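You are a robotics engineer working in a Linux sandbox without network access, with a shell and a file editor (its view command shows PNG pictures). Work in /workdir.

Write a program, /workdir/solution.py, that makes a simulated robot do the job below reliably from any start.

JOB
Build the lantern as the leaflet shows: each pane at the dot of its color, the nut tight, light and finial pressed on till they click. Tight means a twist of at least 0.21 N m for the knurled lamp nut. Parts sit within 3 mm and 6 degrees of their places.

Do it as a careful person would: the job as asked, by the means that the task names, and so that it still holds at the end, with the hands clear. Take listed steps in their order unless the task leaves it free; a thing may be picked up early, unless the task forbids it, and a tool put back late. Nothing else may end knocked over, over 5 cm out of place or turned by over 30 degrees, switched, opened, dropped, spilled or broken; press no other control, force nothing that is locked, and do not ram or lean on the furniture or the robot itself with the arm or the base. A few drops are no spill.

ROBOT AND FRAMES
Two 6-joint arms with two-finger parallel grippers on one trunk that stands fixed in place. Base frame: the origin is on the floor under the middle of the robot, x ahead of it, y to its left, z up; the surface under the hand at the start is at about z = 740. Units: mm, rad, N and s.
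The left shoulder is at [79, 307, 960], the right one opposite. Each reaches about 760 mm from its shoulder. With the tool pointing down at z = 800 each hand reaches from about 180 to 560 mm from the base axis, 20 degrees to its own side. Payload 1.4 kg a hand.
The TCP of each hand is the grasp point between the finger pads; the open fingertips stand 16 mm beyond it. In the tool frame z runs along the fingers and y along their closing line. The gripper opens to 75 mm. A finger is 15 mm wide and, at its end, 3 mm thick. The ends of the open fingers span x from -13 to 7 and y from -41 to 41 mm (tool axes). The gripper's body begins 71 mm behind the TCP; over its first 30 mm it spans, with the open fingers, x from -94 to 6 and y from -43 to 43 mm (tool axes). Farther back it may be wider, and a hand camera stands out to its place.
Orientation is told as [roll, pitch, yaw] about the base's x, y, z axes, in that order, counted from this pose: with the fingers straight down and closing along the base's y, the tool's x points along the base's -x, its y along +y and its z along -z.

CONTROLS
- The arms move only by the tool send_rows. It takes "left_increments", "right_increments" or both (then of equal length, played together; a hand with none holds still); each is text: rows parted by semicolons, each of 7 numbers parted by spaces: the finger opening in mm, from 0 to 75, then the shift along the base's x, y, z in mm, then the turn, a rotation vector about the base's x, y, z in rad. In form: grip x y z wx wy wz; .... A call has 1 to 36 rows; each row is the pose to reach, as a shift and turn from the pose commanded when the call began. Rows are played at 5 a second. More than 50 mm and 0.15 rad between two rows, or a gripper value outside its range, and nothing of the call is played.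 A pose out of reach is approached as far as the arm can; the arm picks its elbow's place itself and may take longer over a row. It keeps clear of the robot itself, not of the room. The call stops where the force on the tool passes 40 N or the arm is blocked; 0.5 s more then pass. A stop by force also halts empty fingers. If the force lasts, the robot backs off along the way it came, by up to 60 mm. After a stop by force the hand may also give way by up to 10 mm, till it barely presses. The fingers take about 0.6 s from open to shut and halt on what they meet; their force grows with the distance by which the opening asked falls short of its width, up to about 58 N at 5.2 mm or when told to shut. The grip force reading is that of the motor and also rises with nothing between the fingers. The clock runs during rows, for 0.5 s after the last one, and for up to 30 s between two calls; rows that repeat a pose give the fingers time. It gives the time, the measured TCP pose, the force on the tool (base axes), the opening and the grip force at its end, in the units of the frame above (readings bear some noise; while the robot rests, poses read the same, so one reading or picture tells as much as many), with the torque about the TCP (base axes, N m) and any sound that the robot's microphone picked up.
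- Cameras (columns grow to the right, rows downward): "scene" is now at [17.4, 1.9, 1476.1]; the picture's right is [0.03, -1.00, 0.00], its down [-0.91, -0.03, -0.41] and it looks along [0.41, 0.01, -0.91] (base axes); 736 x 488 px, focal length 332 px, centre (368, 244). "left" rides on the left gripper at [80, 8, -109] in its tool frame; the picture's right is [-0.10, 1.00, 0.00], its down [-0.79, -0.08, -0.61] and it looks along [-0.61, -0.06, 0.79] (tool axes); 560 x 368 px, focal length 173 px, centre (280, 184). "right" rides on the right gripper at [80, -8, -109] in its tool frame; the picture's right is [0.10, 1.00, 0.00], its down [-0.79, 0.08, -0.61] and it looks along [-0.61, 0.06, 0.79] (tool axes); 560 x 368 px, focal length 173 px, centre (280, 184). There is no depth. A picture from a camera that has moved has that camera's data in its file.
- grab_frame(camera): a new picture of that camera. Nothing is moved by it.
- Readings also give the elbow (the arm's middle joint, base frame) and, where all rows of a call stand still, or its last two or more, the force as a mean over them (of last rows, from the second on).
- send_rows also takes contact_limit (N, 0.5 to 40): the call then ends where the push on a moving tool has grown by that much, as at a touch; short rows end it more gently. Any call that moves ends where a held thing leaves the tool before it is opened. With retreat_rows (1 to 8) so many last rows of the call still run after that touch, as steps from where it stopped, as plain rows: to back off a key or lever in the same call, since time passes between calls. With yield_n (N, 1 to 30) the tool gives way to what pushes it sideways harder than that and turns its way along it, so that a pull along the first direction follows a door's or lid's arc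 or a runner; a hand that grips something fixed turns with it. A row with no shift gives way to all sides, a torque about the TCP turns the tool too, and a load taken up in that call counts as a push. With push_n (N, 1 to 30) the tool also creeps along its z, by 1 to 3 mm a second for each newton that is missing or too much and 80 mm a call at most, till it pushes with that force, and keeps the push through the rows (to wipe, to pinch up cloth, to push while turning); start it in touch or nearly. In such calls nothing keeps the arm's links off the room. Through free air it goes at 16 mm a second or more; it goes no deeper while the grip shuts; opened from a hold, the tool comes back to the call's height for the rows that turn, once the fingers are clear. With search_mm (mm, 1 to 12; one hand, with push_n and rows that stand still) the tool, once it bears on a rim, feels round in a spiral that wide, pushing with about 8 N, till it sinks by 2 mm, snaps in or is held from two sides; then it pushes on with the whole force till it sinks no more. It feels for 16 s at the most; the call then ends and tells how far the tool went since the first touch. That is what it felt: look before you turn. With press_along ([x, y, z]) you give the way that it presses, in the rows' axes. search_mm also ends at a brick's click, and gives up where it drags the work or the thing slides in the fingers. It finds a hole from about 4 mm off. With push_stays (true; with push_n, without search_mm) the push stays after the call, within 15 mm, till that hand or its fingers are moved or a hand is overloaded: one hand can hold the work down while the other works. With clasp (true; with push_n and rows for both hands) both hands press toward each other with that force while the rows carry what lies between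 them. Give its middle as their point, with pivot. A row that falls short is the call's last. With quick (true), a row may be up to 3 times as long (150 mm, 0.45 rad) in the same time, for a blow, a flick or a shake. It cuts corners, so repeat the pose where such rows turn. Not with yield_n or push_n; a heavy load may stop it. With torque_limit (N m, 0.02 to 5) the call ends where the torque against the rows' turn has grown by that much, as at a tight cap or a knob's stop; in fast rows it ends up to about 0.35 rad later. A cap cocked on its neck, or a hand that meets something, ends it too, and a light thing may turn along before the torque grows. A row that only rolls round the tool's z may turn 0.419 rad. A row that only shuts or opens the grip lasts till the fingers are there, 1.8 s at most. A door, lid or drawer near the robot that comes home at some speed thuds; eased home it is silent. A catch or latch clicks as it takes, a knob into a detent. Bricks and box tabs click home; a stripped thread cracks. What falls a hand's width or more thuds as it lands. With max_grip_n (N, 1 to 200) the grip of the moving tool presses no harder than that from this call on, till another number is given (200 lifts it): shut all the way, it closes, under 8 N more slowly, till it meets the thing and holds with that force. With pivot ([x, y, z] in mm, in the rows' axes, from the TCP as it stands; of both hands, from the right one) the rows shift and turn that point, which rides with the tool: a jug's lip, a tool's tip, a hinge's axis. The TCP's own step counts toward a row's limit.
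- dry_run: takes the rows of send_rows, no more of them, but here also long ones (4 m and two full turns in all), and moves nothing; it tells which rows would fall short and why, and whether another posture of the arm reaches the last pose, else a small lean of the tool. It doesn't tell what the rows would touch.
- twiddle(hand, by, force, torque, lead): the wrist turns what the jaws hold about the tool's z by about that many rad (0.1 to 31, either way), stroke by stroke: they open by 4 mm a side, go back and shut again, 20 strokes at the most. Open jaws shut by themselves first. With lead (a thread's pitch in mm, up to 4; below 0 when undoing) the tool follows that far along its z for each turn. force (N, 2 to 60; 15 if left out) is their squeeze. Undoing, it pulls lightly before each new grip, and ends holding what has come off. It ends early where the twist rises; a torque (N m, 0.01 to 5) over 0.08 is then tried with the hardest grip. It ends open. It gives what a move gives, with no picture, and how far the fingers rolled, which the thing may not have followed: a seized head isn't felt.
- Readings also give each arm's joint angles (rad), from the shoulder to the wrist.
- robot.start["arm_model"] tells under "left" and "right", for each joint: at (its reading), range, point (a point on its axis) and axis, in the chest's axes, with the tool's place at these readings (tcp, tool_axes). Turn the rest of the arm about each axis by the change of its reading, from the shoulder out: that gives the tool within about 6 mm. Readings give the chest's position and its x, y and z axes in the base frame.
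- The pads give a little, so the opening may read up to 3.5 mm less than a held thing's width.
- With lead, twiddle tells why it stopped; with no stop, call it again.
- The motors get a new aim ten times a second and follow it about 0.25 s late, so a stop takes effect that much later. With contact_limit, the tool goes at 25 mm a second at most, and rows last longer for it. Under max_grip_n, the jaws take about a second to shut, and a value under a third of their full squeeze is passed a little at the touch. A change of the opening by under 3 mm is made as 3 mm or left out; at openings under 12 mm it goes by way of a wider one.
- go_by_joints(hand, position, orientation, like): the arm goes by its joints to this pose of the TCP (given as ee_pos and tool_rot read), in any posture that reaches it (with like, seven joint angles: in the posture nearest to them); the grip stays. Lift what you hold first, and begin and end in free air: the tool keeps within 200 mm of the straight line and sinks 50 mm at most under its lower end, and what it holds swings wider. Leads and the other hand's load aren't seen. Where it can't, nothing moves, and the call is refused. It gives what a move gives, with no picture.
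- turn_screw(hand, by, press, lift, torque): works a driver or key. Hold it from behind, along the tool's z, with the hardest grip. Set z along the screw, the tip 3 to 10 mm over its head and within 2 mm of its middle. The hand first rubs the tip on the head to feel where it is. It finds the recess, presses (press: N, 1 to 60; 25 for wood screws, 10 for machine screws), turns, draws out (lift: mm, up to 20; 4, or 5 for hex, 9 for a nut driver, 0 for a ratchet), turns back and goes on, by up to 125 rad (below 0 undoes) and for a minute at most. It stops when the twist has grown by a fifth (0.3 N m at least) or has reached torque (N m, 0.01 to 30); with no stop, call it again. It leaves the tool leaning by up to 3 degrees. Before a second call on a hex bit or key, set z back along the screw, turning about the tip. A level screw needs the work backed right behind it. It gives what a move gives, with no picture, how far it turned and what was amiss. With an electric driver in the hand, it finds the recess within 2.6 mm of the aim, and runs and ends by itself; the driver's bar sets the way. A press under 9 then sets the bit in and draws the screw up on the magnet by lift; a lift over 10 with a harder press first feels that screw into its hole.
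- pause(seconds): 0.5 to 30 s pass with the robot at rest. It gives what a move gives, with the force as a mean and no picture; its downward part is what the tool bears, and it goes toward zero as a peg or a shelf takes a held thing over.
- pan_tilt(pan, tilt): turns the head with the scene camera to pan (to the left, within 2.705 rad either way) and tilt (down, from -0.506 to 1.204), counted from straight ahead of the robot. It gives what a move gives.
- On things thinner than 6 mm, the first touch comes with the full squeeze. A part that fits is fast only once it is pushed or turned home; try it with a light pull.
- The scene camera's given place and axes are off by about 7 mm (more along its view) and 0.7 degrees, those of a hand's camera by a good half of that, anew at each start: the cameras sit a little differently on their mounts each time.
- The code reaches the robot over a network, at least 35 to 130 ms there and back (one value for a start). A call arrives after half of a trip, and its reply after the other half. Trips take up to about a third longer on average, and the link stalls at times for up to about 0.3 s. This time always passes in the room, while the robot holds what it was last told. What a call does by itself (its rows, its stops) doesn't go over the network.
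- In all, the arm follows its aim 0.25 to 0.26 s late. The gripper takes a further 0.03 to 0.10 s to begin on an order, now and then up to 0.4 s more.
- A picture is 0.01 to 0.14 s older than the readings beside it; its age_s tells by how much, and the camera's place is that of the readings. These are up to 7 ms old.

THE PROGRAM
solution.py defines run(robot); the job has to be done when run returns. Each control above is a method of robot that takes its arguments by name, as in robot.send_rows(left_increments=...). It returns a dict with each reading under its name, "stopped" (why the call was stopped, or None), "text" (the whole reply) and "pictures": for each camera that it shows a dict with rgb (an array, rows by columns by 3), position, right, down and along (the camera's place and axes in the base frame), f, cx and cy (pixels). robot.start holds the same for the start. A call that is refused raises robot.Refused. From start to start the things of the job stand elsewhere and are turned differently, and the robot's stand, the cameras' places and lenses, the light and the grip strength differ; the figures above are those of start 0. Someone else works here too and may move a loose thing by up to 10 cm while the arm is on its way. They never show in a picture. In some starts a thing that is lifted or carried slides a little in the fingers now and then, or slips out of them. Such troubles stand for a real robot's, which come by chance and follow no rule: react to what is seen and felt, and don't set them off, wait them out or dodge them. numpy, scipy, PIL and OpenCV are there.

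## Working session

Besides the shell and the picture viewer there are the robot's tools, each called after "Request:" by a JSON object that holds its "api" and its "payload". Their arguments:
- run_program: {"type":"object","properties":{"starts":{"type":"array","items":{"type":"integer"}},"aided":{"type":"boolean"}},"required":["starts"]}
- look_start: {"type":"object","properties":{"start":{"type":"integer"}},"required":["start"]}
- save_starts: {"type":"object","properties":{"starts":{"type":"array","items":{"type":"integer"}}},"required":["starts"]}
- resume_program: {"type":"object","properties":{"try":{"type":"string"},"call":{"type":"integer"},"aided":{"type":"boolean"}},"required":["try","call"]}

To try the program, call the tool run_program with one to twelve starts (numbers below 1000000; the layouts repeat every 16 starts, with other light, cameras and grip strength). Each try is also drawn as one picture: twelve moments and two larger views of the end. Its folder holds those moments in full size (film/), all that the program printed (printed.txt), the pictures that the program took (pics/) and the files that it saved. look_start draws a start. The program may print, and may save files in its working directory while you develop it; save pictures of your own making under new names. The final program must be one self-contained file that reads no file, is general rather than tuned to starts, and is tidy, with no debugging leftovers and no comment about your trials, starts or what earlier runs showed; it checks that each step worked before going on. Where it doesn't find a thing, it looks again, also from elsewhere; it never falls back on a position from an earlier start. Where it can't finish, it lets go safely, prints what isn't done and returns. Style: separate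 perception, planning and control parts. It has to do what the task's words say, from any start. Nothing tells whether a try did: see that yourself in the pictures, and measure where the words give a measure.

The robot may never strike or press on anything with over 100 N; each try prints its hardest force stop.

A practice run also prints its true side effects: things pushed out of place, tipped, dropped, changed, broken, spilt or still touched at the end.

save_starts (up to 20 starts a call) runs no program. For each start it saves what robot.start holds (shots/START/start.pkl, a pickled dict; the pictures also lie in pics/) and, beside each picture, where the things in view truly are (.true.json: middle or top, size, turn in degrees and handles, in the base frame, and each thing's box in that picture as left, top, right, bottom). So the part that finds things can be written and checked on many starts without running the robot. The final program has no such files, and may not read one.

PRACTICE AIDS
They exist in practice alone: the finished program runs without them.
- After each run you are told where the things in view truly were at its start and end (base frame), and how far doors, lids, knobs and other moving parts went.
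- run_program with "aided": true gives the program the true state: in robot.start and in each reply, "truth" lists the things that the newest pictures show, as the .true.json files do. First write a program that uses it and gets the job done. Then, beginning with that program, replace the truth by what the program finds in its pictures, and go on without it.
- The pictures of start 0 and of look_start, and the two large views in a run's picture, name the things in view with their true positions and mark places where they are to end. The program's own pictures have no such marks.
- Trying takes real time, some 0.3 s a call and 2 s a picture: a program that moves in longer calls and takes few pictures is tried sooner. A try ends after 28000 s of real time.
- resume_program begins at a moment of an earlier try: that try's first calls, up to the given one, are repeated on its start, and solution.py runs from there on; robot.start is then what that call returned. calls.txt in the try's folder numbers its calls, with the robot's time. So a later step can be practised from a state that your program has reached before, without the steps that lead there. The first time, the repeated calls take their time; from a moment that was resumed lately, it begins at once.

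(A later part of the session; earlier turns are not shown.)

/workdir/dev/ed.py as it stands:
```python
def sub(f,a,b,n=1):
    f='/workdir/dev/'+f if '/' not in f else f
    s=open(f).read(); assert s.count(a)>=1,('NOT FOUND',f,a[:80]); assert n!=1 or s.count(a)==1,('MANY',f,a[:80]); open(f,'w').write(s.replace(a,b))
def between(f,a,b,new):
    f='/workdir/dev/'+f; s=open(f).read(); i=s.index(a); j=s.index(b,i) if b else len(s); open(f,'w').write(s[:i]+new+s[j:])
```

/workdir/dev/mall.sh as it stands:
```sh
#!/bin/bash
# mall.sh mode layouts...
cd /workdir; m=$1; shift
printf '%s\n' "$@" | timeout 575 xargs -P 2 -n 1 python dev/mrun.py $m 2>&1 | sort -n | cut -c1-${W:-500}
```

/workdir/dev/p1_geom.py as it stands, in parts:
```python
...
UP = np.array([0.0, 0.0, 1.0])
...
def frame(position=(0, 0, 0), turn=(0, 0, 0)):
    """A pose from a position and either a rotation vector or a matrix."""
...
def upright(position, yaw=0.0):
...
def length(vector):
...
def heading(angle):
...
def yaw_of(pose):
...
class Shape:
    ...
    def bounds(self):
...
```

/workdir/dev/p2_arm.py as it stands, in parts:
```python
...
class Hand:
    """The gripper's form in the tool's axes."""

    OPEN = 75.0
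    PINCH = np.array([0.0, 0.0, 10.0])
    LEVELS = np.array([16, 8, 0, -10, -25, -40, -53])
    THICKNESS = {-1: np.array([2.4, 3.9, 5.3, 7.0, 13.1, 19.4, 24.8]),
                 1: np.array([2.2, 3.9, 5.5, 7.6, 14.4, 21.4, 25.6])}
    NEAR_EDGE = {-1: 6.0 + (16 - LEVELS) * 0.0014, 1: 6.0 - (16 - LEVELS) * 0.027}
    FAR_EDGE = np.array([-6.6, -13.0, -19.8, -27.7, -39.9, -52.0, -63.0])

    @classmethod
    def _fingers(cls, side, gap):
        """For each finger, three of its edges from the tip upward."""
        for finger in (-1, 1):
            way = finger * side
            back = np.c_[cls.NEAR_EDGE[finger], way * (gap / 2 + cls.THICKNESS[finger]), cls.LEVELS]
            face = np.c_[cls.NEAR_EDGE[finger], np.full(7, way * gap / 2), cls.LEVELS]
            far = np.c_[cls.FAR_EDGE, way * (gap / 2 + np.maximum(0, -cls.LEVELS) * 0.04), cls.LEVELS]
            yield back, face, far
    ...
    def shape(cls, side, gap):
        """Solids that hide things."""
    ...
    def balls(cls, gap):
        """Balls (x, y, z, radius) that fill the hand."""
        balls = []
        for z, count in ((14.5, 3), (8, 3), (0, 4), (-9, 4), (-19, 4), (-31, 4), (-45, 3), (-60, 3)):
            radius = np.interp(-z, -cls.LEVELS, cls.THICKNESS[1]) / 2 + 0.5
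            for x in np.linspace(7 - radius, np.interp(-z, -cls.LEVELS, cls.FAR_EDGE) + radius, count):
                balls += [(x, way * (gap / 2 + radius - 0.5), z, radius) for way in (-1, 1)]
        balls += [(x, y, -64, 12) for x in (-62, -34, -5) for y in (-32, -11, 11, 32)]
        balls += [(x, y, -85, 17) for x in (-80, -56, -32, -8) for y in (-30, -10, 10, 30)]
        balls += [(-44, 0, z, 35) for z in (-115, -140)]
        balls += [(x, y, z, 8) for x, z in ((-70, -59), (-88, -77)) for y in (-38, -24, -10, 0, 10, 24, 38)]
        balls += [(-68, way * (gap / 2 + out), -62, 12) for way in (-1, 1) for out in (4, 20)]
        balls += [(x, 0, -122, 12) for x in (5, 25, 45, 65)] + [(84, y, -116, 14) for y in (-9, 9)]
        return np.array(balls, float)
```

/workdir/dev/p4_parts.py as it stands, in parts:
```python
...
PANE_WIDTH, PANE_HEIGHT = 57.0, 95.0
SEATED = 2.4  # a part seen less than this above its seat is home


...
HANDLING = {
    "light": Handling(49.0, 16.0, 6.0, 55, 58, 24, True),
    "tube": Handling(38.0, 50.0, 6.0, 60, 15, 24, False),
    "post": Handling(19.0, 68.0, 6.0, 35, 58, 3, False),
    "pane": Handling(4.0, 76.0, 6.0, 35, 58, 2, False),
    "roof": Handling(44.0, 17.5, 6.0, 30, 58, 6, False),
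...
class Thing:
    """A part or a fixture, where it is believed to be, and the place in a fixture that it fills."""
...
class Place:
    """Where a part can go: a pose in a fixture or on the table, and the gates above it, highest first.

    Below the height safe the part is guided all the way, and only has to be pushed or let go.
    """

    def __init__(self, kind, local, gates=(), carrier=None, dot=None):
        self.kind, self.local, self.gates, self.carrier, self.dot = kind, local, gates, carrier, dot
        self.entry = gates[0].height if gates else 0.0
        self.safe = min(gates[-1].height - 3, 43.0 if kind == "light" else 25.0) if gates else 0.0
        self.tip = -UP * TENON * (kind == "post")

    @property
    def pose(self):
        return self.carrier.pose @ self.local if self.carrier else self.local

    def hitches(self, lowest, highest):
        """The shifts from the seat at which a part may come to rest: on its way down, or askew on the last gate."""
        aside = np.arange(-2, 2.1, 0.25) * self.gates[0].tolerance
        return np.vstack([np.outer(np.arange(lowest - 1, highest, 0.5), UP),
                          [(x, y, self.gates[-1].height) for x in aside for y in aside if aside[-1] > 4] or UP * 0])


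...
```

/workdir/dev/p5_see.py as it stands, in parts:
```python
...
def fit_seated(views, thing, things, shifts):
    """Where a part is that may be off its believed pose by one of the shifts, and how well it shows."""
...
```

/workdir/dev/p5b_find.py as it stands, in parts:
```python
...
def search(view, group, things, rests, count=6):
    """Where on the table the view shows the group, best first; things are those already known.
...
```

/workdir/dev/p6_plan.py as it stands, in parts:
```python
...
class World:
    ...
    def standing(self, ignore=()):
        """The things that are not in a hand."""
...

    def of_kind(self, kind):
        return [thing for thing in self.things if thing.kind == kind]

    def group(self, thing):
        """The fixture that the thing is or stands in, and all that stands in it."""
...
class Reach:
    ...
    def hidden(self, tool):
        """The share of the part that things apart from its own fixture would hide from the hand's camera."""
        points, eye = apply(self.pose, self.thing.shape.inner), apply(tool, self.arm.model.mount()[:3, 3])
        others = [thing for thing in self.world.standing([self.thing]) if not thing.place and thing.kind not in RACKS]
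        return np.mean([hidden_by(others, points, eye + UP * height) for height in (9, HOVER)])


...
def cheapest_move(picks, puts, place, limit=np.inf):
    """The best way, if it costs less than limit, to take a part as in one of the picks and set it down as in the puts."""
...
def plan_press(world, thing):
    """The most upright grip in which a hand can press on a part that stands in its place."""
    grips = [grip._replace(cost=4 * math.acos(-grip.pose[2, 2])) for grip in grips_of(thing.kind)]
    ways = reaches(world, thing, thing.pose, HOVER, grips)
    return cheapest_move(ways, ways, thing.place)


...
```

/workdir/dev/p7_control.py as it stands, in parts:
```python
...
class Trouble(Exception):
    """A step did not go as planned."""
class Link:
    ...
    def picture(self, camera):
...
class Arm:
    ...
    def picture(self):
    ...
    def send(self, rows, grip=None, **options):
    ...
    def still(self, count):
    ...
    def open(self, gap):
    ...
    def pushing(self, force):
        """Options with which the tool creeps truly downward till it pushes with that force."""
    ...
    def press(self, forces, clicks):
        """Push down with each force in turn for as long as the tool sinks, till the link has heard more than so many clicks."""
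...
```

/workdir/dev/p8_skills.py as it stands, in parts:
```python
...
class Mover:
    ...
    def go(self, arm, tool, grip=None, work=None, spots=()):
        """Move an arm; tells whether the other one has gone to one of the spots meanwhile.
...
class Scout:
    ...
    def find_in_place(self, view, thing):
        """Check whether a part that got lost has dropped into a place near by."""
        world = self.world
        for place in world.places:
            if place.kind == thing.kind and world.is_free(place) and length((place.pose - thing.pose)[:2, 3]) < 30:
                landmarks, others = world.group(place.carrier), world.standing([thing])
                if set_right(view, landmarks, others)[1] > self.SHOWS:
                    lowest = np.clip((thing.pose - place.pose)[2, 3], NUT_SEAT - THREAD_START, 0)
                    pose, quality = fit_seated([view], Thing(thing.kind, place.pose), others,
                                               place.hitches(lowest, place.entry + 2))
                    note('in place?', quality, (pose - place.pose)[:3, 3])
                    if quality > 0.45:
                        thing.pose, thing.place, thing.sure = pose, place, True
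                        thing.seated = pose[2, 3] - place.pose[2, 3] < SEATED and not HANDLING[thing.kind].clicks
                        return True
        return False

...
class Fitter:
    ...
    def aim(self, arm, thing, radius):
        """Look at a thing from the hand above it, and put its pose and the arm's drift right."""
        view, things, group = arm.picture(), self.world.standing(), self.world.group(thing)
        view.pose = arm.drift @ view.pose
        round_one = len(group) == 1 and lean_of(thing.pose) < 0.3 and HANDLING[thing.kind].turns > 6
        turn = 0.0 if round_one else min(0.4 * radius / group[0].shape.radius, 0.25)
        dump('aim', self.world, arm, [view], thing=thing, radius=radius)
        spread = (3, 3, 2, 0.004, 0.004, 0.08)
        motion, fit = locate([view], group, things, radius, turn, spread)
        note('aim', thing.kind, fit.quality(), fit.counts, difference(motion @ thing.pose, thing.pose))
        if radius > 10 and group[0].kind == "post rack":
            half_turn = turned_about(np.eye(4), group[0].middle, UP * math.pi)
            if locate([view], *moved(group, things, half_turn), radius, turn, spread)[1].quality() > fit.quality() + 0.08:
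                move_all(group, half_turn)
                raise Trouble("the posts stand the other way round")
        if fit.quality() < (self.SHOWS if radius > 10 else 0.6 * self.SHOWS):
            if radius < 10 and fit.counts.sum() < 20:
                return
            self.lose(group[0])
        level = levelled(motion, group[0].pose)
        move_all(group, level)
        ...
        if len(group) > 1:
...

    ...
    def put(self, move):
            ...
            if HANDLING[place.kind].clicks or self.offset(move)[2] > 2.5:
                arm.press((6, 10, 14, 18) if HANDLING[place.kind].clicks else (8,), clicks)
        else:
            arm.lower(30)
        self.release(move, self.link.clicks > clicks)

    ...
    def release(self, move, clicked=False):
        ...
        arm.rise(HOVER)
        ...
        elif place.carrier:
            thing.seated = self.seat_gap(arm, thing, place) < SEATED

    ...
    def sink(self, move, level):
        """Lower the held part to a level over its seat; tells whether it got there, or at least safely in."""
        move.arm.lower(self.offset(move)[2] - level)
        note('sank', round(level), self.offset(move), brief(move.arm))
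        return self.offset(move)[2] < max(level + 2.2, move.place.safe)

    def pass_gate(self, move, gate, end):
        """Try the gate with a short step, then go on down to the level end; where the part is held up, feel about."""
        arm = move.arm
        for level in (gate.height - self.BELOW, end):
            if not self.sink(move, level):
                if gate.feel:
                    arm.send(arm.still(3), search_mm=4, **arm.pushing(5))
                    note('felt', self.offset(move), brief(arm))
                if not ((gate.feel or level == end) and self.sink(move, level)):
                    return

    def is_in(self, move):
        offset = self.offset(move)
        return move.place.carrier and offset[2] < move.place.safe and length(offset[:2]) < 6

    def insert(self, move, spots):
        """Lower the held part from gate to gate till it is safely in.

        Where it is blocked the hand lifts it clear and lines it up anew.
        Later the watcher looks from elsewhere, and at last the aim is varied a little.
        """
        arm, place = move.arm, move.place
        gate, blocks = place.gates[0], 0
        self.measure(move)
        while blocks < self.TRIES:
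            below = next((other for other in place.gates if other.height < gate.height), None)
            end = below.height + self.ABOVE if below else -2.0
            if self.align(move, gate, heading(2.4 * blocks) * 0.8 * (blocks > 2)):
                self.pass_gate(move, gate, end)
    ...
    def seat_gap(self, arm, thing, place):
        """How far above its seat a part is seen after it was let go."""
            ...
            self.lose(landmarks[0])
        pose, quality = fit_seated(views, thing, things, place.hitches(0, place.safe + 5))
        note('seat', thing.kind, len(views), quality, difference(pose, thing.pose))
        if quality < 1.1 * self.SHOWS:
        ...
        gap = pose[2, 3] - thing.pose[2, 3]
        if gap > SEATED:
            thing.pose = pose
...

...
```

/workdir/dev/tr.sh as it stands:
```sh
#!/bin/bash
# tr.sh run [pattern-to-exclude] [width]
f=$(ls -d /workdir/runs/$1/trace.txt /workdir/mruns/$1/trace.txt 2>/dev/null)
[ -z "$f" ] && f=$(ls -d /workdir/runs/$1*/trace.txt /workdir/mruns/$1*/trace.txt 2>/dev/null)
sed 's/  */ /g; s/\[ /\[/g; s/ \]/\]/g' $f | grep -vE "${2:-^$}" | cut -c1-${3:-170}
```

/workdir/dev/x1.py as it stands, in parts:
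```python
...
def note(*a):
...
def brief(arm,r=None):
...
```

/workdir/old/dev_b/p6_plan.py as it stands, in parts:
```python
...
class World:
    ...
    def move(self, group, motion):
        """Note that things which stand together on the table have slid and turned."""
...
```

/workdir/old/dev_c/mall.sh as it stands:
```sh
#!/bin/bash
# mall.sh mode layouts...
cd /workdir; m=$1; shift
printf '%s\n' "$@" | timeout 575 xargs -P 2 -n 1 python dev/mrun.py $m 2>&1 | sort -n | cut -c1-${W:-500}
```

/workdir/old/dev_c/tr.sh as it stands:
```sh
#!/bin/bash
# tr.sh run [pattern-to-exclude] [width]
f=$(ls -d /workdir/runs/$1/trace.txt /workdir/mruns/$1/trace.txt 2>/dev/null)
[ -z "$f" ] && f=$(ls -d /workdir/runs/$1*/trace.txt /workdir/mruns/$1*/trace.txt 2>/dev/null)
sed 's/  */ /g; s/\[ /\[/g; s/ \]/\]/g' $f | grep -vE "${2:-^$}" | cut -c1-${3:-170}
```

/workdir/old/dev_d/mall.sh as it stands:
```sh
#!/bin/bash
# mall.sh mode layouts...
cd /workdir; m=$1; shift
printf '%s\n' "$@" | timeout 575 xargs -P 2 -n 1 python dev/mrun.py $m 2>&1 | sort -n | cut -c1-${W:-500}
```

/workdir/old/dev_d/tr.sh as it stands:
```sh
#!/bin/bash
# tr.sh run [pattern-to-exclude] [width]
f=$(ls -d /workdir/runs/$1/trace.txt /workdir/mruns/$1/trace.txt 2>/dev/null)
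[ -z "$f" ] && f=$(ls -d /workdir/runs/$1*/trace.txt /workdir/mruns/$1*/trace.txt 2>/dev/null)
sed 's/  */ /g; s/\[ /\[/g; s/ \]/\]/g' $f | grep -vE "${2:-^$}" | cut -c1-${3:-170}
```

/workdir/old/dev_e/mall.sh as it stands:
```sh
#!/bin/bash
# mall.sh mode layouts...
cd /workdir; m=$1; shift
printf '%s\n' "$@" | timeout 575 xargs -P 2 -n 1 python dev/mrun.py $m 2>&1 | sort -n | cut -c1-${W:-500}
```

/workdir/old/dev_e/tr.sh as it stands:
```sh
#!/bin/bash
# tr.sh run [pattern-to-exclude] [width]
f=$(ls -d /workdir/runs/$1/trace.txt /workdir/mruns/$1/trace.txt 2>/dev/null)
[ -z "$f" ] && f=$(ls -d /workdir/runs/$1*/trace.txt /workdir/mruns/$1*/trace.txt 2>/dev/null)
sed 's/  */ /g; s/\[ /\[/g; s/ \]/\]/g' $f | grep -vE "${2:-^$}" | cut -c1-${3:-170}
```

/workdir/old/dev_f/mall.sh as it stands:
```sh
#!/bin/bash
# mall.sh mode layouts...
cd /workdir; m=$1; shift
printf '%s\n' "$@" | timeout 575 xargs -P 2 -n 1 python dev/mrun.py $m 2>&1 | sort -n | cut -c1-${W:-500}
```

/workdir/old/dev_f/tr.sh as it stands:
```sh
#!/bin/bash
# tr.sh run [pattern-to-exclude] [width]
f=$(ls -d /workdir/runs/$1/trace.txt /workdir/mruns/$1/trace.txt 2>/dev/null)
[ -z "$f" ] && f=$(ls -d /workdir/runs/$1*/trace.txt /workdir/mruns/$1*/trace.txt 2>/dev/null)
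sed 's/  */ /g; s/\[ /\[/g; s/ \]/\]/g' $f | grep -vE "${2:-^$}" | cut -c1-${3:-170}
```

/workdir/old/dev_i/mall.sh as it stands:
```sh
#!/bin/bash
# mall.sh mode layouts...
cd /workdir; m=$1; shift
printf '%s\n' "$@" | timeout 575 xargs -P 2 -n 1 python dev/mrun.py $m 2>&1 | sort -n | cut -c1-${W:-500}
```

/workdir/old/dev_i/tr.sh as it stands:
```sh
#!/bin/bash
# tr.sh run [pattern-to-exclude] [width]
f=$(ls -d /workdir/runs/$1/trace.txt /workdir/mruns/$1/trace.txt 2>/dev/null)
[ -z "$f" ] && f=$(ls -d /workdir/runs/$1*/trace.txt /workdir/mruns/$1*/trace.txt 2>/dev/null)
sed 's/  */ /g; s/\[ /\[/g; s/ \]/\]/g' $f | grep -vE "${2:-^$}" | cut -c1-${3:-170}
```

```bash
cd /workdir; dev/tr.sh 038_start64 'settle|checkpoint' | awk '/MOVE carry finial/,0' | head -70; sed -i 's/        vs=scene(d); th=d\[.thing.\]; things/        if d["thing"].place is None: continue\n&/' tmp/c2.py;  (python tmp/c2.py tmp/c2b.pkl 037_start{43..54}; wait); python - <<'E'
import pickle,numpy as np
O=pickle.load(open('/workdir/tmp/c2a.pkl','rb'))+pickle.load(open('/workdir/tmp/c2b.pkl','rb'))
for k in ('tube','post','pane','roof','cap','nut','bead','finial','light'):
    S=[o for o in O if o[2]==k]
    if S: print(k,len(S),'q',np.percentile([o[3][0][0] for o in S],[0,5,50]).round(2),'gap',np.percentile([o[3][0][1] for o in S],[0,5,50,95,100]).round(1))
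for o in O:
    if o[3][0][0]<0.45 or o[3][0][1]>1.7: print(o[:3],np.round(o[3],2).tolist())
E
```

```text
[565] MOVE carry finial right 3.46 tilt 100.0 from [205.8 -324.8 748.] to [320. -244.87 748.] stage clock 1073.2
[565] go [('right', 1, 12)]
[567] aim finial 0.71 [88] [-1.9 1.8 -1.78 0. 0. -0.]
[569] aim finial 0.04 [82] [2.1 -0.57 -0.03 0. 0. 0.09]
[569] TROUBLE the finial is not where it was
[570] go [('right', 1, 6)]
[572] search finial [0.49, 0.12, 0.1, 0.02] [206.42 -324.01 748.]
[572] MOVE carry finial right 4.2 tilt 100.0 from [206.42 -324.01 748.] to [320. -244.87 748.] stage clock 1085.3
[572] go [('right', 1, 12)]
[574] aim finial 0.75 [89] [-2.33 0.92 -2.31 0. 0. 0.01]
[576] aim finial 0.03 [84] [1.36 -1.36 0.12 0. 0. 0.]
[576] TROUBLE the finial is not where it was
[577] go [('right', 1, 6)]
[579] search finial [0.39, 0.1, -0.03, -0.07] [206.41 -324.22 748.]
[579] MOVE carry finial right 4.72 tilt 130.0 from [206.41 -324.22 748.] to [320. -275.13 748.] stage clock 1097.9
[579] go [('right', 1, 16)]
[581] aim finial 0.69 [114] [-2.78 1.95 -1.45 0. 0. 0.]
[583] aim finial 0.6 [113] [-0.11 -0.15 -1.52 0. 0. -0.]
[584] ease 27.1
[585] short [-14.14 0.2 9.29] F [8.9 -3.1 24.6] T [-1.27 -2.81 0.16] gap 38.5/0 
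[585] TROUBLE the fingers do not get round the finial
[586] MOVE carry finial right 5.26 tilt 100.0 from [203.52 -322.41 748.] to [320. -244.87 748.] stage clock 1112.8
[586] go [('right', 1, 14)]
[588] aim finial 0.68 [89] [0.57 -0.7 -1.96 0. 0. 0.01]
[590] aim finial 0.04 [80] [1.32 -0.56 0.11 0. 0. 0.]
[590] TROUBLE the finial is not where it was
[591] go [('right', 1, 6)]
[593] search finial [0.31, 0.1, -0.09, -0.21] [206.38 -323.83 748.]
[593] MOVE carry finial right 5.55 tilt 130.0 from [206.38 -323.83 748.] to [320. -275.13 748.] stage clock 1125.1
[593] go [('right', 1, 16)]
[595] aim finial 0.69 [114] [-2.92 1.34 -1.77 0. 0. 0.]
[597] aim finial 0.62 [113] [-0.02 0.22 -0.98 0. 0. -0.01]
[598] ease 28.2
[599] short [-14.74 0.9 8.78] F [10.8 -1. 25.3] T [-1.6 -2.73 0.64] gap 38.5/0 
[599] TROUBLE the fingers do not get round the finial
[600] MOVE carry finial right 6.11 tilt 100.0 from [203.44 -322.27 748.] to [320. -244.87 748.] stage clock 1139.6
[600] go [('right', 1, 14)]
[602] aim finial 0.66 [90] [0.62 -0.89 -1.89 0. 0. 0.03]
[604] aim finial 0.03 [83] [1.86 -0.8 0.06 0. 0. -0.]
[604] TROUBLE the finial is not where it was
[604] Traceback (most recent call last):
 File "solution.py", line 2744, in run
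 try: job.build()
 ~~~~~~~~~^^
 File "solution.py", line 2525, in build
 self.persist(self.fill, places, count)
 ~~~~~~~~~~~~^^^^^^^^^^^^^^^^^^^^^^^^^^
 File "solution.py", line 2541, in persist
 raise Trouble("too many troubles at one step")
lib.Trouble: too many troubles at one step

[606] go [('left', 1, 17), ('right', 1, 8)]
[607] END 1156.1
tube 24 q [0.48 0.52 0.61] gap [-0.2 -0.1  0.3  0.7  0.9]
post 144 q [0.25 0.52 0.63] gap [-1.  -0.7 -0.1  0.5  1.7]
pane 157 q [0.32 0.48 0.58] gap [-2.1 -1.   0.1  0.9 18.4]
roof 26 q [0.32 0.43 0.55] gap [-5.1 -0.9  0.9  2.1  2.3]
cap 24 q [0.54 0.56 0.66] gap [-0.   0.2  0.4  0.8  2.2]
nut 24 q [0.53 0.57 0.64] gap [-0.2 -0.1  0.1  0.5  2.4]
bead 23 q [0.57 0.57 0.69] gap [-0.9 -0.8 -0.6 -0.3  1.4]
finial 13 q [0.29 0.31 0.62] gap [-0.4  0.2  1.9  2.2  2.2]
light 1 q [0.63 0.63 0.63] gap [6.7 6.7 6.7 6.7 6.7]
('038_start55', 627, 'finial') [[0.62, 1.74, 155.0], [0.63, 1.59, 80.0], [0.64, 2.09, 75.0]]
('038_start56', 647, 'finial') [[0.54, 2.19, 163.0], [0.52, 1.98, 77.0], [0.56, 1.97, 86.0]]
('038_start57', 635, 'finial') [[0.64, 2.23, 153.0], [0.49, 2.31, 89.0], [0.8, 2.07, 64.0]]
('038_start58', 593, 'roof') [[0.52, 2.26, 480.0], [0.61, 1.4, 230.0], [0.59, 2.36, 250.0]]
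('038_start58', 838, 'finial') [[0.64, 2.05, 154.0], [0.51, 2.06, 80.0], [0.76, 2.18, 74.0]]
('038_start59', 606, 'roof') [[0.32, -0.87, 410.0], [0.6, 1.93, 242.0], [0.65, -1.13, 168.0]]
('038_start60', 77, 'light') [[0.63, 6.74, 103.0], [0.61, 6.8, 95.0], [0.62, 6.38, 8.0]]
('038_start63', 625, 'finial') [[0.29, -0.39, 137.0], [0.33, -0.13, 61.0], [0.22, -0.47, 76.0]]
('038_start65', 468, 'roof') [[0.61, 1.8, 382.0], [0.62, 1.98, 216.0], [0.69, 0.89, 166.0]]
('038_start65', 750, 'finial') [[0.65, 2.04, 107.0], [0.64, 2.09, 79.0], [0.68, 1.38, 28.0]]
('038_start66', 155, 'post') [[0.55, 1.73, 205.0], [0.58, 0.38, 115.0], [0.55, 0.37, 90.0]]
('038_start66', 454, 'roof') [[0.64, 1.85, 485.0], [0.6, 2.16, 248.0], [0.67, 1.47, 237.0]]
('037_start45', 223, 'post') [[0.25, -0.63, 240.0], [0.15, -2.03, 149.0], [0.47, -0.02, 91.0]]
('037_start45', 333, 'pane') [[0.32, 18.44, 37.0], [0.38, 18.79, 8.0], [0.12, 30.75, 29.0]]
('037_start46', 476, 'roof') [[0.61, 1.94, 416.0], [0.58, 2.05, 247.0], [0.65, 1.45, 169.0]]
('037_start46', 629, 'finial') [[0.68, 2.01, 127.0], [0.61, 2.13, 81.0], [0.76, 1.7, 46.0]]
('037_start47', 417, 'roof') [[0.61, 2.09, 415.0], [0.59, 2.35, 251.0], [0.67, 1.63, 164.0]]
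('037_start47', 456, 'cap') [[0.63, 2.25, 126.0], [0.54, 2.05, 66.0], [0.68, 2.38, 60.0]]
('037_start47', 497, 'nut') [[0.71, 2.38, 167.0], [0.6, 1.51, 82.0], [0.78, 2.51, 85.0]]
('037_start48', 453, 'roof') [[0.62, 1.79, 412.0], [0.62, 1.81, 245.0], [0.62, 1.48, 167.0]]
('037_start48', 651, 'finial') [[0.57, 1.94, 166.0], [0.51, 1.92, 115.0], [0.6, 1.51, 51.0]]
('037_start49', 628, 'finial') [[0.57, 1.9, 161.0], [0.58, 1.93, 81.0], [0.58, 1.88, 80.0]]
('037_start50', 264, 'pane') [[0.43, -0.51, 61.0], [0.41, -0.62, 30.0], [0.4, -0.52, 31.0]]
('037_start51', 464, 'roof') [[0.42, 0.67, 426.0], [0.59, -0.16, 249.0], [0.41, 1.88, 177.0]]
('037_start52', 720, 'finial') [[0.32, 1.45, 127.0], [0.35, -0.51, 79.0], [0.55, 1.93, 48.0]]
('037_start53', 646, 'finial') [[0.7, 1.93, 151.0], [0.61, 1.8, 80.0], [0.77, 1.69, 71.0]]
```

```bash
cd /workdir; dev/tr.sh 038_start59 'settle|checkpoint|File|\^\^|~~' | awk '/MOVE carry roof/,0' | head -120 | cut -c1-150
```

```text
[580] MOVE carry roof left 0.34 tilt 30.0 from [341.45 339.02 740.] to [477.79 96.27 860.] clock 997.2
[580] go [('left', 1, 15)]
[582] aim roof 0.63 [276] [0.99 1.62 0.97 0. 0. -0.]
[584] aim roof 0.66 [265] [0.33 0.23 0.4 0. -0. -0.]
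[586] shut [2.31 1.02 -0.31] F [-2.4 1.2 6.9] T [-0.14 -0.06 -0.04] gap 44.9/58 
[587] go [('right', 1, 9), ('left', 2, 24)]
[590] measure 0.61 0.49 slid [-0.67 -0.1 0.] dG [-0.59 0.08 0.83 -0. 0.02 -0.01] drift [0.33 1.37 -0.56]
[590] align 72 [0.55 3.18 15.76] [1.25 1.9 0.72]
[595] measure 0.61 0.48 slid [-0.15 -0.02 -0.] dG [-0.05 0.02 0.02 0. -0. -0.] drift [0.44 1.23 0.01]
[595] align 72 [-0.76 0.68 0.11] [-0.08 -0.12 -0.23]
[596] sank 68 [-0.08 0.09 68.05] F [-0.4 0.5 1.9] T [0.1 0.07 -0.03] gap 44.9/57 
[597] sank 46 [0.39 0.06 47.5] F [0.1 1.1 2.] T [0.11 0.05 0.] gap 44.9/57 
[599] measure 0.67 0.45 slid [0.33 0.44 0.] dG [0.11 -0.04 -0.23 0. 0. 0.] drift [0.29 1.21 -0.01]
[599] at [-0.46 -0.27 47.61]
[599] align 43 [-0.46 -0.27 1.11] [0. -0.21 -0.37]
[600] sank 39 [-0.74 0.09 39.29] F [0.5 1. 2.5] T [0.12 0.04 0.01] gap 44.9/57 
[601] stopped: stopped in row 8 (left hand): the force on the tool changed by as much as was asked; the commanded pose now lies on the row's line, as 
[601] sank 12 [-0.69 -0.4 29.65] F [-8.2 3.5 -2.1] T [-0.03 -0.1 0.] gap 44.9/56 stopped in row 8 (left hand): the force on the tool changed by as muc
[602] stopped: stopped in row 3 (left hand): it sank and bears again, or is held from two sides; the commanded pose is now the measured one
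[602] felt [0.26 -0.42 0.19] F [-1.2 1.2 4.8] T [0.01 -0.17 0.01] gap 44.9/56 the left tool went since the first touch: [1.2, -0.3, -29.2] | stopped i
[602] sank 12 [0.26 -0.42 0.19] F [-1.2 1.2 4.8] T [0.01 -0.17 0.01] gap 44.9/56 the left tool went since the first touch: [1.2, -0.3, -29.2] | stoppe
[602] at [0.26 -0.42 0.19]
[606] seat roof 2 0.32 [0.48 -0.52 -0.87 -0.01 0.01 0.01]
[606] TROUBLE the roof is not where it was
[607] go [('left', 1, 13), ('right', 1, 16)]
[610] search roof [0.09, 0.02] [569.23 132.05 740.]
[610] go [('left', 1, 16)]
[612] search roof [] 
[612] go [('left', 1, 7)]
[614] search roof [] 
[614] go [('left', 3, 19)]
[616] search roof [0.12, 0.07, 0.04, 0.03] [655.5 -16.98 740.]
[616] go [('left', 1, 17)]
[618] search roof [] 
[618] go [('left', 2, 20), ('right', 1, 15)]
[620] search roof [] 
[620] go [('left', 2, 24)]
[622] search roof [0.02] [400.9 -82.85 740.]
[622] go [('left', 3, 32)]
[624] search roof [] 
[624] go [('left', 3, 18)]
[626] search roof [] 
[626] go [('right', 1, 22)]
[628] search roof [] 
[628] go [('left', 2, 25)]
[630] in place? 0.39 [-0.03 -0.05 1.98]
[630] search roof [] 
[630] go [('right', 2, 15)]
[632] search roof [] 
[632] go [('left', 2, 17)]
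[634] in place? 0.0 [0. 0. 0.]
[634] search roof [] 
[634] go [('right', 2, 11)]
[636] search roof [] 
[636] TROUBLE the roof is nowhere to be seen
[637] go [('left', 1, 14), ('right', 1, 16)]
[640] search roof [0.09, 0.03, 0.02] [569.28 132.11 740.]
[640] go [('left', 1, 16)]
[642] search roof [] 
[642] go [('left', 1, 7)]
[644] search roof [] 
[644] go [('left', 3, 22)]
[646] search roof [0.09, 0.05, 0.04, 0.04] [652.27 -17.58 740.]
[646] go [('left', 1, 17)]
[648] search roof [] 
[648] go [('left', 2, 17)]
[650] search roof [] 
[650] go [('left', 3, 22)]
[652] search roof [] 
[652] go [('left', 3, 18)]
[654] search roof [] 
[654] go [('left', 2, 26)]
[656] search roof [] 
[656] go [('left', 2, 17)]
[658] search roof [] 
[658] go [('left', 2, 18)]
[660] in place? 0.47 [-0.01 0.06 4.18]
[660] MOVE press_home roof left 2.12 tilt 15.0 from [477.29 96.65 864.18] to [477.3 96.59 860.] clock 1165.5
[660] go [('left', 2, 23)]
[662] aim roof 0.52 [403] [-0.52 -2.53 -3.19 0. 0.01 -0.01]
[662] own 0.6 [241] [-0.23 0.07 -0.02 0.02 -0. 0.]
[664] aim roof 0.5 [390] [-0.29 0.45 -1.02 -0. 0. 0.]
[664] own 0.58 [224] [-0.07 -0.04 -0.04 0. -0. -0.]
[666] shut [0.07 1.02 0.18] F [2.9 0.6 5.6] T [-0.22 0.25 -0.03] gap 44.5/57 
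[667] press 8 -0.49 F [5.2 0.3 9.9] T [-0.3 0.35 0.02] gap 44.5/56 
[668] press 14 -0.86 F [5.9 0.6 14.8] T [-0.35 0.41 0.] gap 44.2/57 
[671] seat roof 1 0.6 [0.33 -1.18 -5.08 0.02 0. -0.01]
[671] TROUBLE no hand can bring a cap to its place
[672] TROUBLE no hand can bring a cap to its place
[673] TROUBLE no hand can bring a cap to its place
[674] TROUBLE no hand can bring a cap to its place
[675] TROUBLE no hand can bring a cap to its place
[676] TROUBLE no hand can bring a cap to its place
[676] Traceback (most recent call last):
 try: job.build()
 self.persist(self.fill, places, count)
 raise Trouble("too many troubles at one step")
lib.Trouble: too many troubles at one step

[677] MOVE carry nut right 1.8 tilt 40.0 from [395.43 -163.82 740.] to [475.52 94.93 897.5] clock 1210.9
[677] go [('right', 1, 21)]
[679] aim nut 0.56 [92] [1.58 -0. -1.94 -0. 0. 0.]
[681] aim nut 0.64 [91] [1.05 2.37 0.85 -0. 0. 0.]
[683] shut [0.3 -1.18 0.51] F [-0.3 0. 5.] T [0.02 0.17 0.01] gap 24.8/57 
[684] go [('left', 1, 9), ('right', 2, 26)]
[687] measure 0.65 0.48 slid [1.17 -0.53 -0.01] dG [4.06 -0.02 -5.12 -0.01 0.02 0.01] drift [-0.55 -0.45 1.66]
[687] align 34 [-8.52 -7.39 16.84] [-1.11 1.68 0.81]
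[690] measure 0.6 0.51 slid [0.6 -0.62 0.] dG [-0.23 -0.01 0.43 -0. 0. 0.] drift [-0.42 -0.58 1.8]
[690] align 34 [-0.34 0.5 -0.04] [-0.44 0.68 0.2]
[691] stopped: stopped in row 6 (right hand): the force on the tool changed by as much as was asked; the commanded pose now lies on the row's line, as
[691] sank 30 [0.47 0.95 34.19] F [-7.1 -6.2 -3.2] T [0.1 -0.06 -0.01] gap 24.8/57 stopped in row 6 (right hand): the force on the tool changed by as 
[692] felt [-6.77 -1.33 -0.67] F [1.6 1. 6.] T [0.25 0.51 0.16] gap 25.2/57 the right tool went since the first touch: [-1.2, -5.5, 0.0]
[692] sank 30 [-6.77 -1.33 -0.67] F [1.6 1. 6.] T [0.25 0.51 0.16] gap 25.2/57 the right tool went since the first touch: [-1.2, -5.5, 0.0]
[692] sank 9 [-6.77 -1.33 -0.67] F [1.6 1. 6.] T [0.25 0.51 0.16] gap 25.2/57 the right tool went since the first touch: [-1.2, -5.5, 0.0]
[694] measure 0.36 0.14 slid [-3.37 -2.16 -0.06] dG [-0.53 -0.22 -3.6 -0.01 -0.01 0.] drift [2.54 -1.6 -0.16]
[694] TROUBLE the base is not where it was
[695] go [('left', 1, 14), ('right', 1, 17)]
[698] search base [0.49, 0.11, 0.1, 0.02] [455.19 74.86 764.]
[698] go [('right', 1, 21)]
[700] stopped: stopped in row 10 (right hand): the force on the tool changed by as much as was asked; the commanded pose now lies on the row's line, a
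```

```bash
cd /workdir; python - <<'E'
import re,glob,collections,numpy as np
R=collections.defaultdict(list)
for f in sorted(glob.glob('runs/03[78]_*/trace.txt')):
    kind=None; z=None
    for l in open(f):
        l=re.sub(r' +',' ',l).replace('[ ','[')
        if ' MOVE ' in l:
            if z is not None: R[kind].append((round(z,1),f[5:16]))
            kind=l.split()[3]; z=None
        m=re.search(r'\] at \[(\S+) (\S+) (\S+?) ?\]',l)
        if m: z=float(m[3])
        m=re.search(r'\] press (\d+) (\S+)',l)
        if m and z is not None: z+=float(m[2])
    if z is not None: R[kind].append((round(z,1),f[5:16]))
for k,v in R.items(): print(k,len(v),sorted(v)[:6],np.median([a for a,_ in v]))
E
```

```text
light 24 [(-4.5, '037_start43'), (-3.9, '037_start51'), (-3.0, '037_start52'), (-2.9, '037_start46'), (-2.7, '038_start58'), (-2.6, '037_start50')] -1.5
tube 25 [(-0.2, '037_start51'), (-0.1, '038_start61'), (0.0, '037_start45'), (-0.0, '037_start50'), (0.1, '037_start46'), (0.1, '037_start49')] 0.3
post 144 [(-3.0, '038_start59'), (-2.7, '038_start66'), (-2.2, '037_start52'), (-2.2, '038_start62'), (-1.5, '038_start63'), (-1.4, '037_start45')] -0.7
pane 157 [(-2.1, '037_start51'), (-2.0, '037_start43'), (-1.5, '037_start52'), (-1.5, '038_start57'), (-1.4, '037_start46'), (-1.3, '038_start65')] 0.4
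roof 24 [(-2.2, '037_start53'), (-2.2, '038_start66'), (-1.6, '038_start55'), (-0.7, '037_start46'), (-0.7, '038_start63'), (-0.6, '038_start60')] 0.2
cap 23 [(-2.8, '037_start51'), (-1.9, '038_start62'), (-1.0, '037_start45'), (-1.0, '038_start55'), (-0.7, '038_start66'), (-0.4, '037_start46')] 0.0
nut 23 [(-4.1, '038_start64'), (-3.7, '037_start46'), (-3.6, '038_start61'), (-3.1, '037_start43'), (-3.1, '038_start63'), (-1.8, '037_start47')] 0.0
bead 23 [(-3.6, '037_start54'), (-2.0, '037_start44'), (-1.5, '037_start50'), (-1.5, '037_start53'), (-1.0, '038_start65'), (-0.9, '038_start60')] 0.5
finial 22 [(-18.5, '038_start63'), (-9.9, '038_start61'), (-7.4, '037_start45'), (-6.6, '037_start43'), (-4.1, '037_start47'), (-2.4, '037_start54')] 0.30000000000000004
```

```bash
cd /workdir; PYTHONPATH=dev python - <<'E'
from ed import *
f='p8_skills.py'
# E
sub(f,"""        note('sank', round(level), self.offset(move), brief(move.arm))
        return self.offset(move)[2] < max(level + 2.2, move.place.safe)
""","""        note('sank', round(level), self.offset(move), brief(move.arm))
        return self.is_down(move, level)
""")
between(f,"    def pass_gate(","    def insert(",'''    def pass_gate(self, move, gate, end):
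        """Try the gate with a short step, then go on down to the level end.

        What holds the part up may be the joints' friction only, so it gets a light push before the hand feels about.
        """
        arm = move.arm
        for level in (gate.height - self.BELOW, end):
            if not self.sink(move, level):
                if gate.feel:
                    arm.press((5,), self.link.clicks)
                    if not self.is_down(move, level):
                        arm.send(arm.still(3), search_mm=4, **arm.pushing(5))
                        note('felt', self.offset(move), brief(arm))
                if not ((gate.feel or level == end) and self.sink(move, level)):
                    return

    def is_down(self, move, level):
        return self.offset(move)[2] < max(level + 2.2, move.place.safe)

    def is_in(self, move):
        """Whether the held part is guided by its place: neither above it, nor beside it, nor past it."""
        offset = self.offset(move)
        return move.place.carrier and -12 < offset[2] < move.place.safe \\
            and length(offset[:2]) < max(8.5, move.thing.shape.bounds[1][1])

''')
sub(f,"""                arm.press((6, 10, 14, 18) if HANDLING[place.kind].clicks else (8,), clicks)
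""","""                arm.press((6, 10, 14, 18) if HANDLING[place.kind].clicks else (8,), clicks)
            if self.link.clicks == clicks and not self.is_in(move):
                raise Trouble(f"the {place.kind} has missed its place")
""")
# J
sub(f,"heading(2.4 * blocks) * 0.8 * (blocks > 2)","heading(2.4 * blocks) * 0.3 * blocks * min(gate.tolerance, 1.0) * (blocks > 2)")
# C
sub(f,"""        pose, quality = fit_seated(views, thing, things, place.hitches(0, place.safe + 5))
""","""        hitches = place.hitches(0, place.safe + 5)
        pose, quality = fit_seated(views, thing, things, hitches)
        if quality < 1.5 * self.SHOWS and len(views) > 1:
            alone = max((fit_seated([view], thing, things, hitches) for view in views), key=lambda fit: fit[1])
            pose, quality = alone if alone[1] > 1.5 * self.SHOWS else (pose, quality)
""")
sub(f,"self.seat_gap(arm, thing, place) < SEATED","self.seat_gap(arm, thing, place) < place.slack")
sub(f,"if gap > SEATED:","if gap > place.slack:")
sub(f,"place.pose[2, 3] < SEATED and","place.pose[2, 3] < place.slack and")
# G
sub(f,"view, things, group = arm.picture(), self.world.standing(), self.world.group(thing)","view, things, group = arm.picture(), self.world.screens(), self.world.group(thing)")
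f='p4_parts.py'
sub(f,"SEATED = 2.4  # a part seen less than this above its seat is home\n","")
sub(f,"""    Below the height safe the part is guided all the way, and only has to be pushed or let go.
""","""    Below the height safe the part is guided all the way, and only has to be pushed or let go.
    Seen less than slack above its seat it is home; the higher in the stack, the less exactly that is known.
""")
sub(f,"""        self.tip = -UP""","""        self.slack = 2.4 + 0.008 * local[2, 3]
        self.tip = -UP""")
f='p6_plan.py'
sub(f,"""    def of_kind(self""","""    def screens(self, ignore=()):
        \"\"\"What may hide a part from a hand's camera: the standing things, and the stand as far forward as it may be.\"\"\"
        return self.standing(ignore) + [Thing("stand", frame((10, 0, 4)))]

    def of_kind(self""")
sub(f,"for thing in self.world.standing([self.thing]) if not thing.place","for thing in self.world.screens([self.thing]) if not thing.place")
# D
sub(f,"""    return cheapest_move(ways, ways, thing.place)
""","""    move = cheapest_move(ways, ways, thing.place)
    return move._replace(spin=upright((0, 0, 0), yaw_of(move.spin))) if move.arm else move
""")
# H
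f='p2_arm.py'
sub(f,"""    FAR_EDGE = np.array([-6.6, -13.0, -19.8, -27.7, -39.9, -52.0, -63.0])
""","""    FAR_EDGE = np.array([-6.6, -13.0, -19.8, -27.7, -39.9, -52.0, -63.0])
    HEEL = ((-41, -29), (-51, -36), (-61, -42), (-71, -48), (-80, -51), (-89, -53), (-89, -64))
""")
sub(f,"""        balls += [(x, y, -64, 12) for""","""        balls += [(x, way * (gap / 2 + 6), z, 6) for x, z in cls.HEEL for way in (-1, 1)]
        balls += [(x, y, -64, 12) for""")
E
grep -n SEATED dev/*.py; cat dev/mrun.py | head -40; time dev/mall.sh n 0 1 2 3 4 5 6 7
```

```text
import sys,os; sys.path.insert(0,'/workdir/dev')
os.environ['OMP_NUM_THREADS']=os.environ['OPENBLAS_NUM_THREADS']='1'
from lib import *
exec(compile(open('/workdir/dev/mock.py').read(),'/workdir/dev/mock.py','exec'))
import lib,contextlib
lib.note=note
EV={}
exec(open('/workdir/dev/events.py').read())
mode=sys.argv[1]; Job.PATIENCE=int(os.environ.get("PAT",Job.PATIENCE))
for lay in sys.argv[2:]:
    lay,seed=(list(map(int,lay.split(':')))+[0])[:2]
    d=f'/workdir/mruns/{mode}{lay:02d}_{seed}'; os.makedirs(d,exist_ok=True); os.chdir(d); t0=time.time()
    for f in glob.glob('*.png')+glob.glob('*.pkl'): os.remove(f)
    m=Mock(lay,seed,EV[mode](lay,seed),d if os.environ.get('PICS') else None); r=begin(m); r.f=open(os.devnull,'wb')
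    with open('printed.txt','w') as f, contextlib.redirect_stdout(f):
        try: job=Job(r); job.prepare(); job.build(); job.finish()
        except Exception: print(' '.join(traceback.format_exc().splitlines()[-4:]))
    print(lay,m.verdict(),'wall %.0f'%(time.time()-t0),[l.strip() for l in open('printed.txt') if not l.startswith('done')],flush=True)
0 missing [] tq 0.31 clock 924 cpu 71 calls 499 pics 210 problems 2 ['collision left -1.1 thing 5 [ 239. -103.  756.]', 'collision left -1.1 thing 8 [367.   7. 898.]'] wall 93 ['the lantern is built']
1 missing [] tq 0.30 clock 905 cpu 64 calls 486 pics 202 problems 1 ['collision right -1.1 thing 5 [ 584. -361.  756.]'] wall 85 ['the lantern is built']
2 missing [] tq 0.31 clock 962 cpu 76 calls 509 pics 211 problems 0 [] wall 101 ['the lantern is built']
3 missing [] tq 0.31 clock 983 cpu 80 calls 534 pics 226 problems 2 ['collision right -1.1 thing 7 [ 325. -197.  756.]', 'collision right -1.1 thing 8 [416.  60. 898.]'] wall 105 ['the lantern is built']
4 missing [] tq 0.31 clock 960 cpu 76 calls 513 pics 213 problems 0 [] wall 100 ['the lantern is built']
5 missing [] tq 0.31 clock 988 cpu 74 calls 525 pics 216 problems 0 [] wall 99 ['the lantern is built']
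6 missing [] tq 0.30 clock 948 cpu 72 calls 508 pics 212 problems 0 [] wall 96 ['the lantern is built']
7 missing [] tq 0.31 clock 966 cpu 77 calls 524 pics 219 problems 2 ['collision right -1.3 thing 7 [ 581. -293.  756.]', 'collision right -1.4 thing 7 [415.   8. 898.]'] wall 101 ['the lantern is built']
real	6m39.608s
user	12m55.231s
sys	0m1.177s
```

```bash
cd /workdir; grep -n "def screens\|def is_down\|HEEL\|slack" dev/p*.py | head -20; time dev/mall.sh n 8 9 10 11 12 13 14 15
```

```text
dev/p2_arm.py:171:    HEEL = ((-41, -29), (-51, -36), (-61, -42), (-71, -48), (-80, -51), (-89, -53), (-89, -64))
dev/p2_arm.py:214:        balls += [(x, way * (gap / 2 + 6), z, 6) for x, z in cls.HEEL for way in (-1, 1)]
dev/p4_parts.py:179:    Seen less than slack above its seat it is home; the higher in the stack, the less exactly that is known.
dev/p4_parts.py:186:        self.slack = 2.4 + 0.008 * local[2, 3]
dev/p6_plan.py:29:    def screens(self, ignore=()):
dev/p8_skills.py:189:                        thing.seated = pose[2, 3] - place.pose[2, 3] < place.slack and not HANDLING[thing.kind].clicks
dev/p8_skills.py:343:            thing.seated = self.seat_gap(arm, thing, place) < place.slack
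dev/p8_skills.py:394:        for slack in (1.0, 1.25, 1.5, 1.75, 2.5):
dev/p8_skills.py:398:            if max(length(miss[:2]) / gate.tolerance, turn / DEG / max(1.0, gate.tolerance)) < slack \
dev/p8_skills.py:428:    def is_down(self, move, level):
dev/p8_skills.py:487:        if gap > place.slack:
8 missing [] tq 0.31 clock 979 cpu 105 calls 508 pics 211 problems 7 ['collision left -1.2 thing 1 [401.  65. 883.]', 'collision right -1.4 thing 7 [ 615. -201.  756.]', 'collision right -1.1 thing 1 [ 615. -201.  756.]', 'collision right -1.5 thing 6 [403.  57. 898.]', 'collision right -1.2 thing 23 [271. 126. 813.]', 'collision right -3.9 thing 1 [269. 118. 770.]'] wall 138 ['the lantern is built']
9 missing [] tq 0.30 clock 971 cpu 100 calls 510 pics 215 problems 1 ['collision left -1.4 thing 1 [411. -36. 883.]'] wall 135 ['the lantern is built']
10 missing [] tq 0.31 clock 1008 cpu 109 calls 504 pics 206 problems 3 ['collision right -1.6 thing 5 [ 193. -349.  756.]', 'collision right -1.8 thing 0 [ 193. -348.  756.]', 'collision right -1.4 thing 8 [358. -92. 898.]'] wall 143 ['the lantern is built']
11 missing [] tq 0.31 clock 1019 cpu 109 calls 532 pics 221 problems 0 [] wall 145 ['the lantern is built']
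12 missing [] tq 0.31 clock 987 cpu 100 calls 509 pics 210 problems 0 [] wall 135 ['the lantern is built']
13 missing [] tq 0.31 clock 934 cpu 91 calls 488 pics 206 problems 0 [] wall 121 ['the lantern is built']
14 missing [] tq 0.31 clock 1009 cpu 109 calls 524 pics 217 problems 3 ['collision right -1.1 thing 5 [ 314. -369.  756.]', 'collision right -1.1 thing 0 [ 315. -369.  756.]', 'collision right -1.2 thing 8 [410.  53. 898.]'] wall 143 ['the lantern is built']
15 missing [] tq 0.30 clock 935 cpu 98 calls 484 pics 203 problems 0 [] wall 131 ['the lantern is built']
real	9m9.054s
user	18m0.303s
sys	0m1.436s
```

```bash
cd /workdir; dev/tr.sh n08_0 'settle|align|sank| at |measure|stroke|look|swung|cal ' | grep -nE "MOVE|collision|PROBLEM|problem" | tail -22; grep -n "collision" dev/mock.py | head; sed -n '/def check/,/def /p' dev/mock.py | head -40
```

```text
79:[151] MOVE carry post left 0.36 tilt 35.0 from [525.63 334.9 763.3] to [354.44 91.9 764.] clock 268.2
88:[170] MOVE carry post left 0.66 tilt 35.0 from [560.71 276.72 763.3] to [353.19 23.99 764.] clock 298.9
97:[190] MOVE carry post left 0.37 tilt 35.0 from [572.21 323.35 763.3] to [413.98 125. 764.] clock 335.8
106:[209] MOVE carry pane right 3.33 tilt 25.0 from [439.25 -209.69 746.] to [354.11 57.78 764.] stage clock 368.1
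115:[228] MOVE carry pane left 1.07 tilt 25.0 from [353.82 57.62 764.] to [443.01 107.1 764.] clock 408.8
124:[247] MOVE carry pane right 1.97 tilt 50.0 from [437.62 -174.4 746.] to [471.66 55.82 764.] clock 446.9
133:[268] MOVE carry pane right 1.93 tilt 25.0 from [438.17 -242.6 746.] to [382.49 6.42 764.] clock 488.7
142:[287] MOVE carry pane right 1.17 tilt 30.0 from [437.97 -276.18 746.] to [384.23 108.32 764.] clock 525.2
151:[306] MOVE carry pane right 0.78 tilt 25.0 from [437.45 -139.94 746.] to [353.97 57.97 764.] clock 561.5
160:[328] MOVE carry pane right 0.71 tilt 25.0 from [438.34 -310.64 746.] to [441.37 5.13 764.] clock 604.0
169:[347] MOVE carry roof left 0.4 tilt 30.0 from [332.78 301.82 740.] to [412.79 56.88 860.] clock 638.1
175:[371] MOCK collision left -1.2 thing 1 [401. 65. 883.]
177:[374] MOVE carry cap right 1.47 tilt 30.0 from [623.13 -208.22 740.] to [412.64 56.81 882.] clock 682.0
181:[379] MOCK collision right -1.4 thing 7 [615. -201. 756.]
182:[380] MOCK collision right -1.1 thing 1 [615. -201. 756.]
185:[393] MOCK collision right -1.5 thing 6 [403. 57. 898.]
187:[397] MOVE carry nut right 1.7 tilt 40.0 from [284.96 -17.47 740.] to [412.59 56.77 897.5] clock 717.5
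197:[463] MOVE carry bead right 2.46 tilt 50.0 from [291.94 123.07 740.] to [412.71 56.69 903.] clock 892.7
199:[464] MOCK collision right -1.2 thing 23 [271. 126. 813.]
201:[466] MOCK collision right -3.9 thing 1 [269. 118. 770.]
203:[468] MOCK collision right -4.2 thing 0 [268. 119. 762.]
209:[484] MOVE carry finial right 4.55 tilt 55.0 from [345.91 -303.76 748.] to [412.72 56.6 921.] clock 932.8
195:            if w[0]<-1: s.say('collision',n,*w)
```

```bash
cd /workdir; sed -n 178,197p dev/mock.py; dev/tr.sh n08_0 | awk '/MOVE carry bead/,/MOVE carry finial/' | head -14
```

```text
                        if a.force>40: s.say('force',a.force); stopped='force'
                    a.load.pose=T@a.in_tool
                a.read,a.angles=read,ang
                if a.turn is not None:
                    nut=s.W.of_kind('nut')[0]; d=wrap(a.turn-yaw_of(T)); a.turn=yaw_of(T); s.nut+=d; full=2*math.pi*(THREAD_START-NUT_SEAT)
                    nut.pose=shifted(nut.place.pose,-UP*min(s.nut,full)/2/math.pi); a.torque=max(0,s.nut-full)/DEG*0.004; s.tq=a.torque
                    if torque_limit and a.torque>torque_limit: stopped='torque'
                s.events(s,'row',a)
            for n in R:
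                a=s.arms[n]; ig=[a.load] if a.load else [t for t in s.W.standing() if a.turn is not None and t.kind=='nut']
                rm=s.W.room(a,a.angles,a.gap,ignore=ig,others=World.NOBODY)[0]
                if a.load and not s.place_of(a.load,a.load.pose,12)[0]:
                    pts=apply(a.load.pose,a.load.shape.corners); rm=min(rm,s.W.clearance(pts).min())
                o=s.W.other(a); rm2=distances_between(arm_balls(a,a.angles,a.gap,a.carried),arm_balls(o,o.angles,o.gap,o.carried)).min()+25
                if min(rm,rm2)<worst.get(n,(0,))[0]: worst[n]=(round(min(rm,rm2),1),'arms' if rm2<rm else 'thing',i,s.tool(a)[:3,3].round())
            if stopped: break
        for n,w in worst.items():
            if w[0]<-1: s.say('collision',n,*w)
        s.clock+=.5; return s.reply(stopped,text)
    def verdict(s):
[463] MOVE carry bead right 2.46 tilt 50.0 from [291.94 123.07 740.] to [412.71 56.69 903.] clock 892.7
[463] go [('left', 1, 13), ('right', 2, 29)]
[464] MOCK collision right -1.2 thing 23 [271. 126. 813.]
[465] aim bead 0.81 [115] [1.14 0.03 -0.19 -0. -0. -0.]
[466] MOCK collision right -3.9 thing 1 [269. 118. 770.]
[467] aim bead 0.71 [114] [-0.14 -0.05 0.28 -0. -0. 0.]
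[468] MOCK collision right -4.2 thing 0 [268. 119. 762.]
[469] shut [0.21 -0.79 -0.05] F [0. 0. 3.5] T [0 0 0] gap 22.5/0 
[470] go [('left', 1, 17), ('right', 2, 20)]
[473] measure 0.71 0.65 slid [-0.03 -0. -0.] dG [0.05 0.21 -0. 0. 0. -0.] drift [-0.07 -0.19 -0.01]
[473] align 28 [-0.24 -0.12 18.49] [-0.03 0.08 0.01]
[474] settle [0.07 0.05 -0.62]
[476] measure 0.7 0.65 slid [0.04 -0.09 0.] dG [-0.09 0.01 0.13 -0. -0. 0.] drift [-0.09 -0.16 0.03]
[476] align 28 [0.1 0.27 -0.6] [0.08 -0.08 0.01]
```

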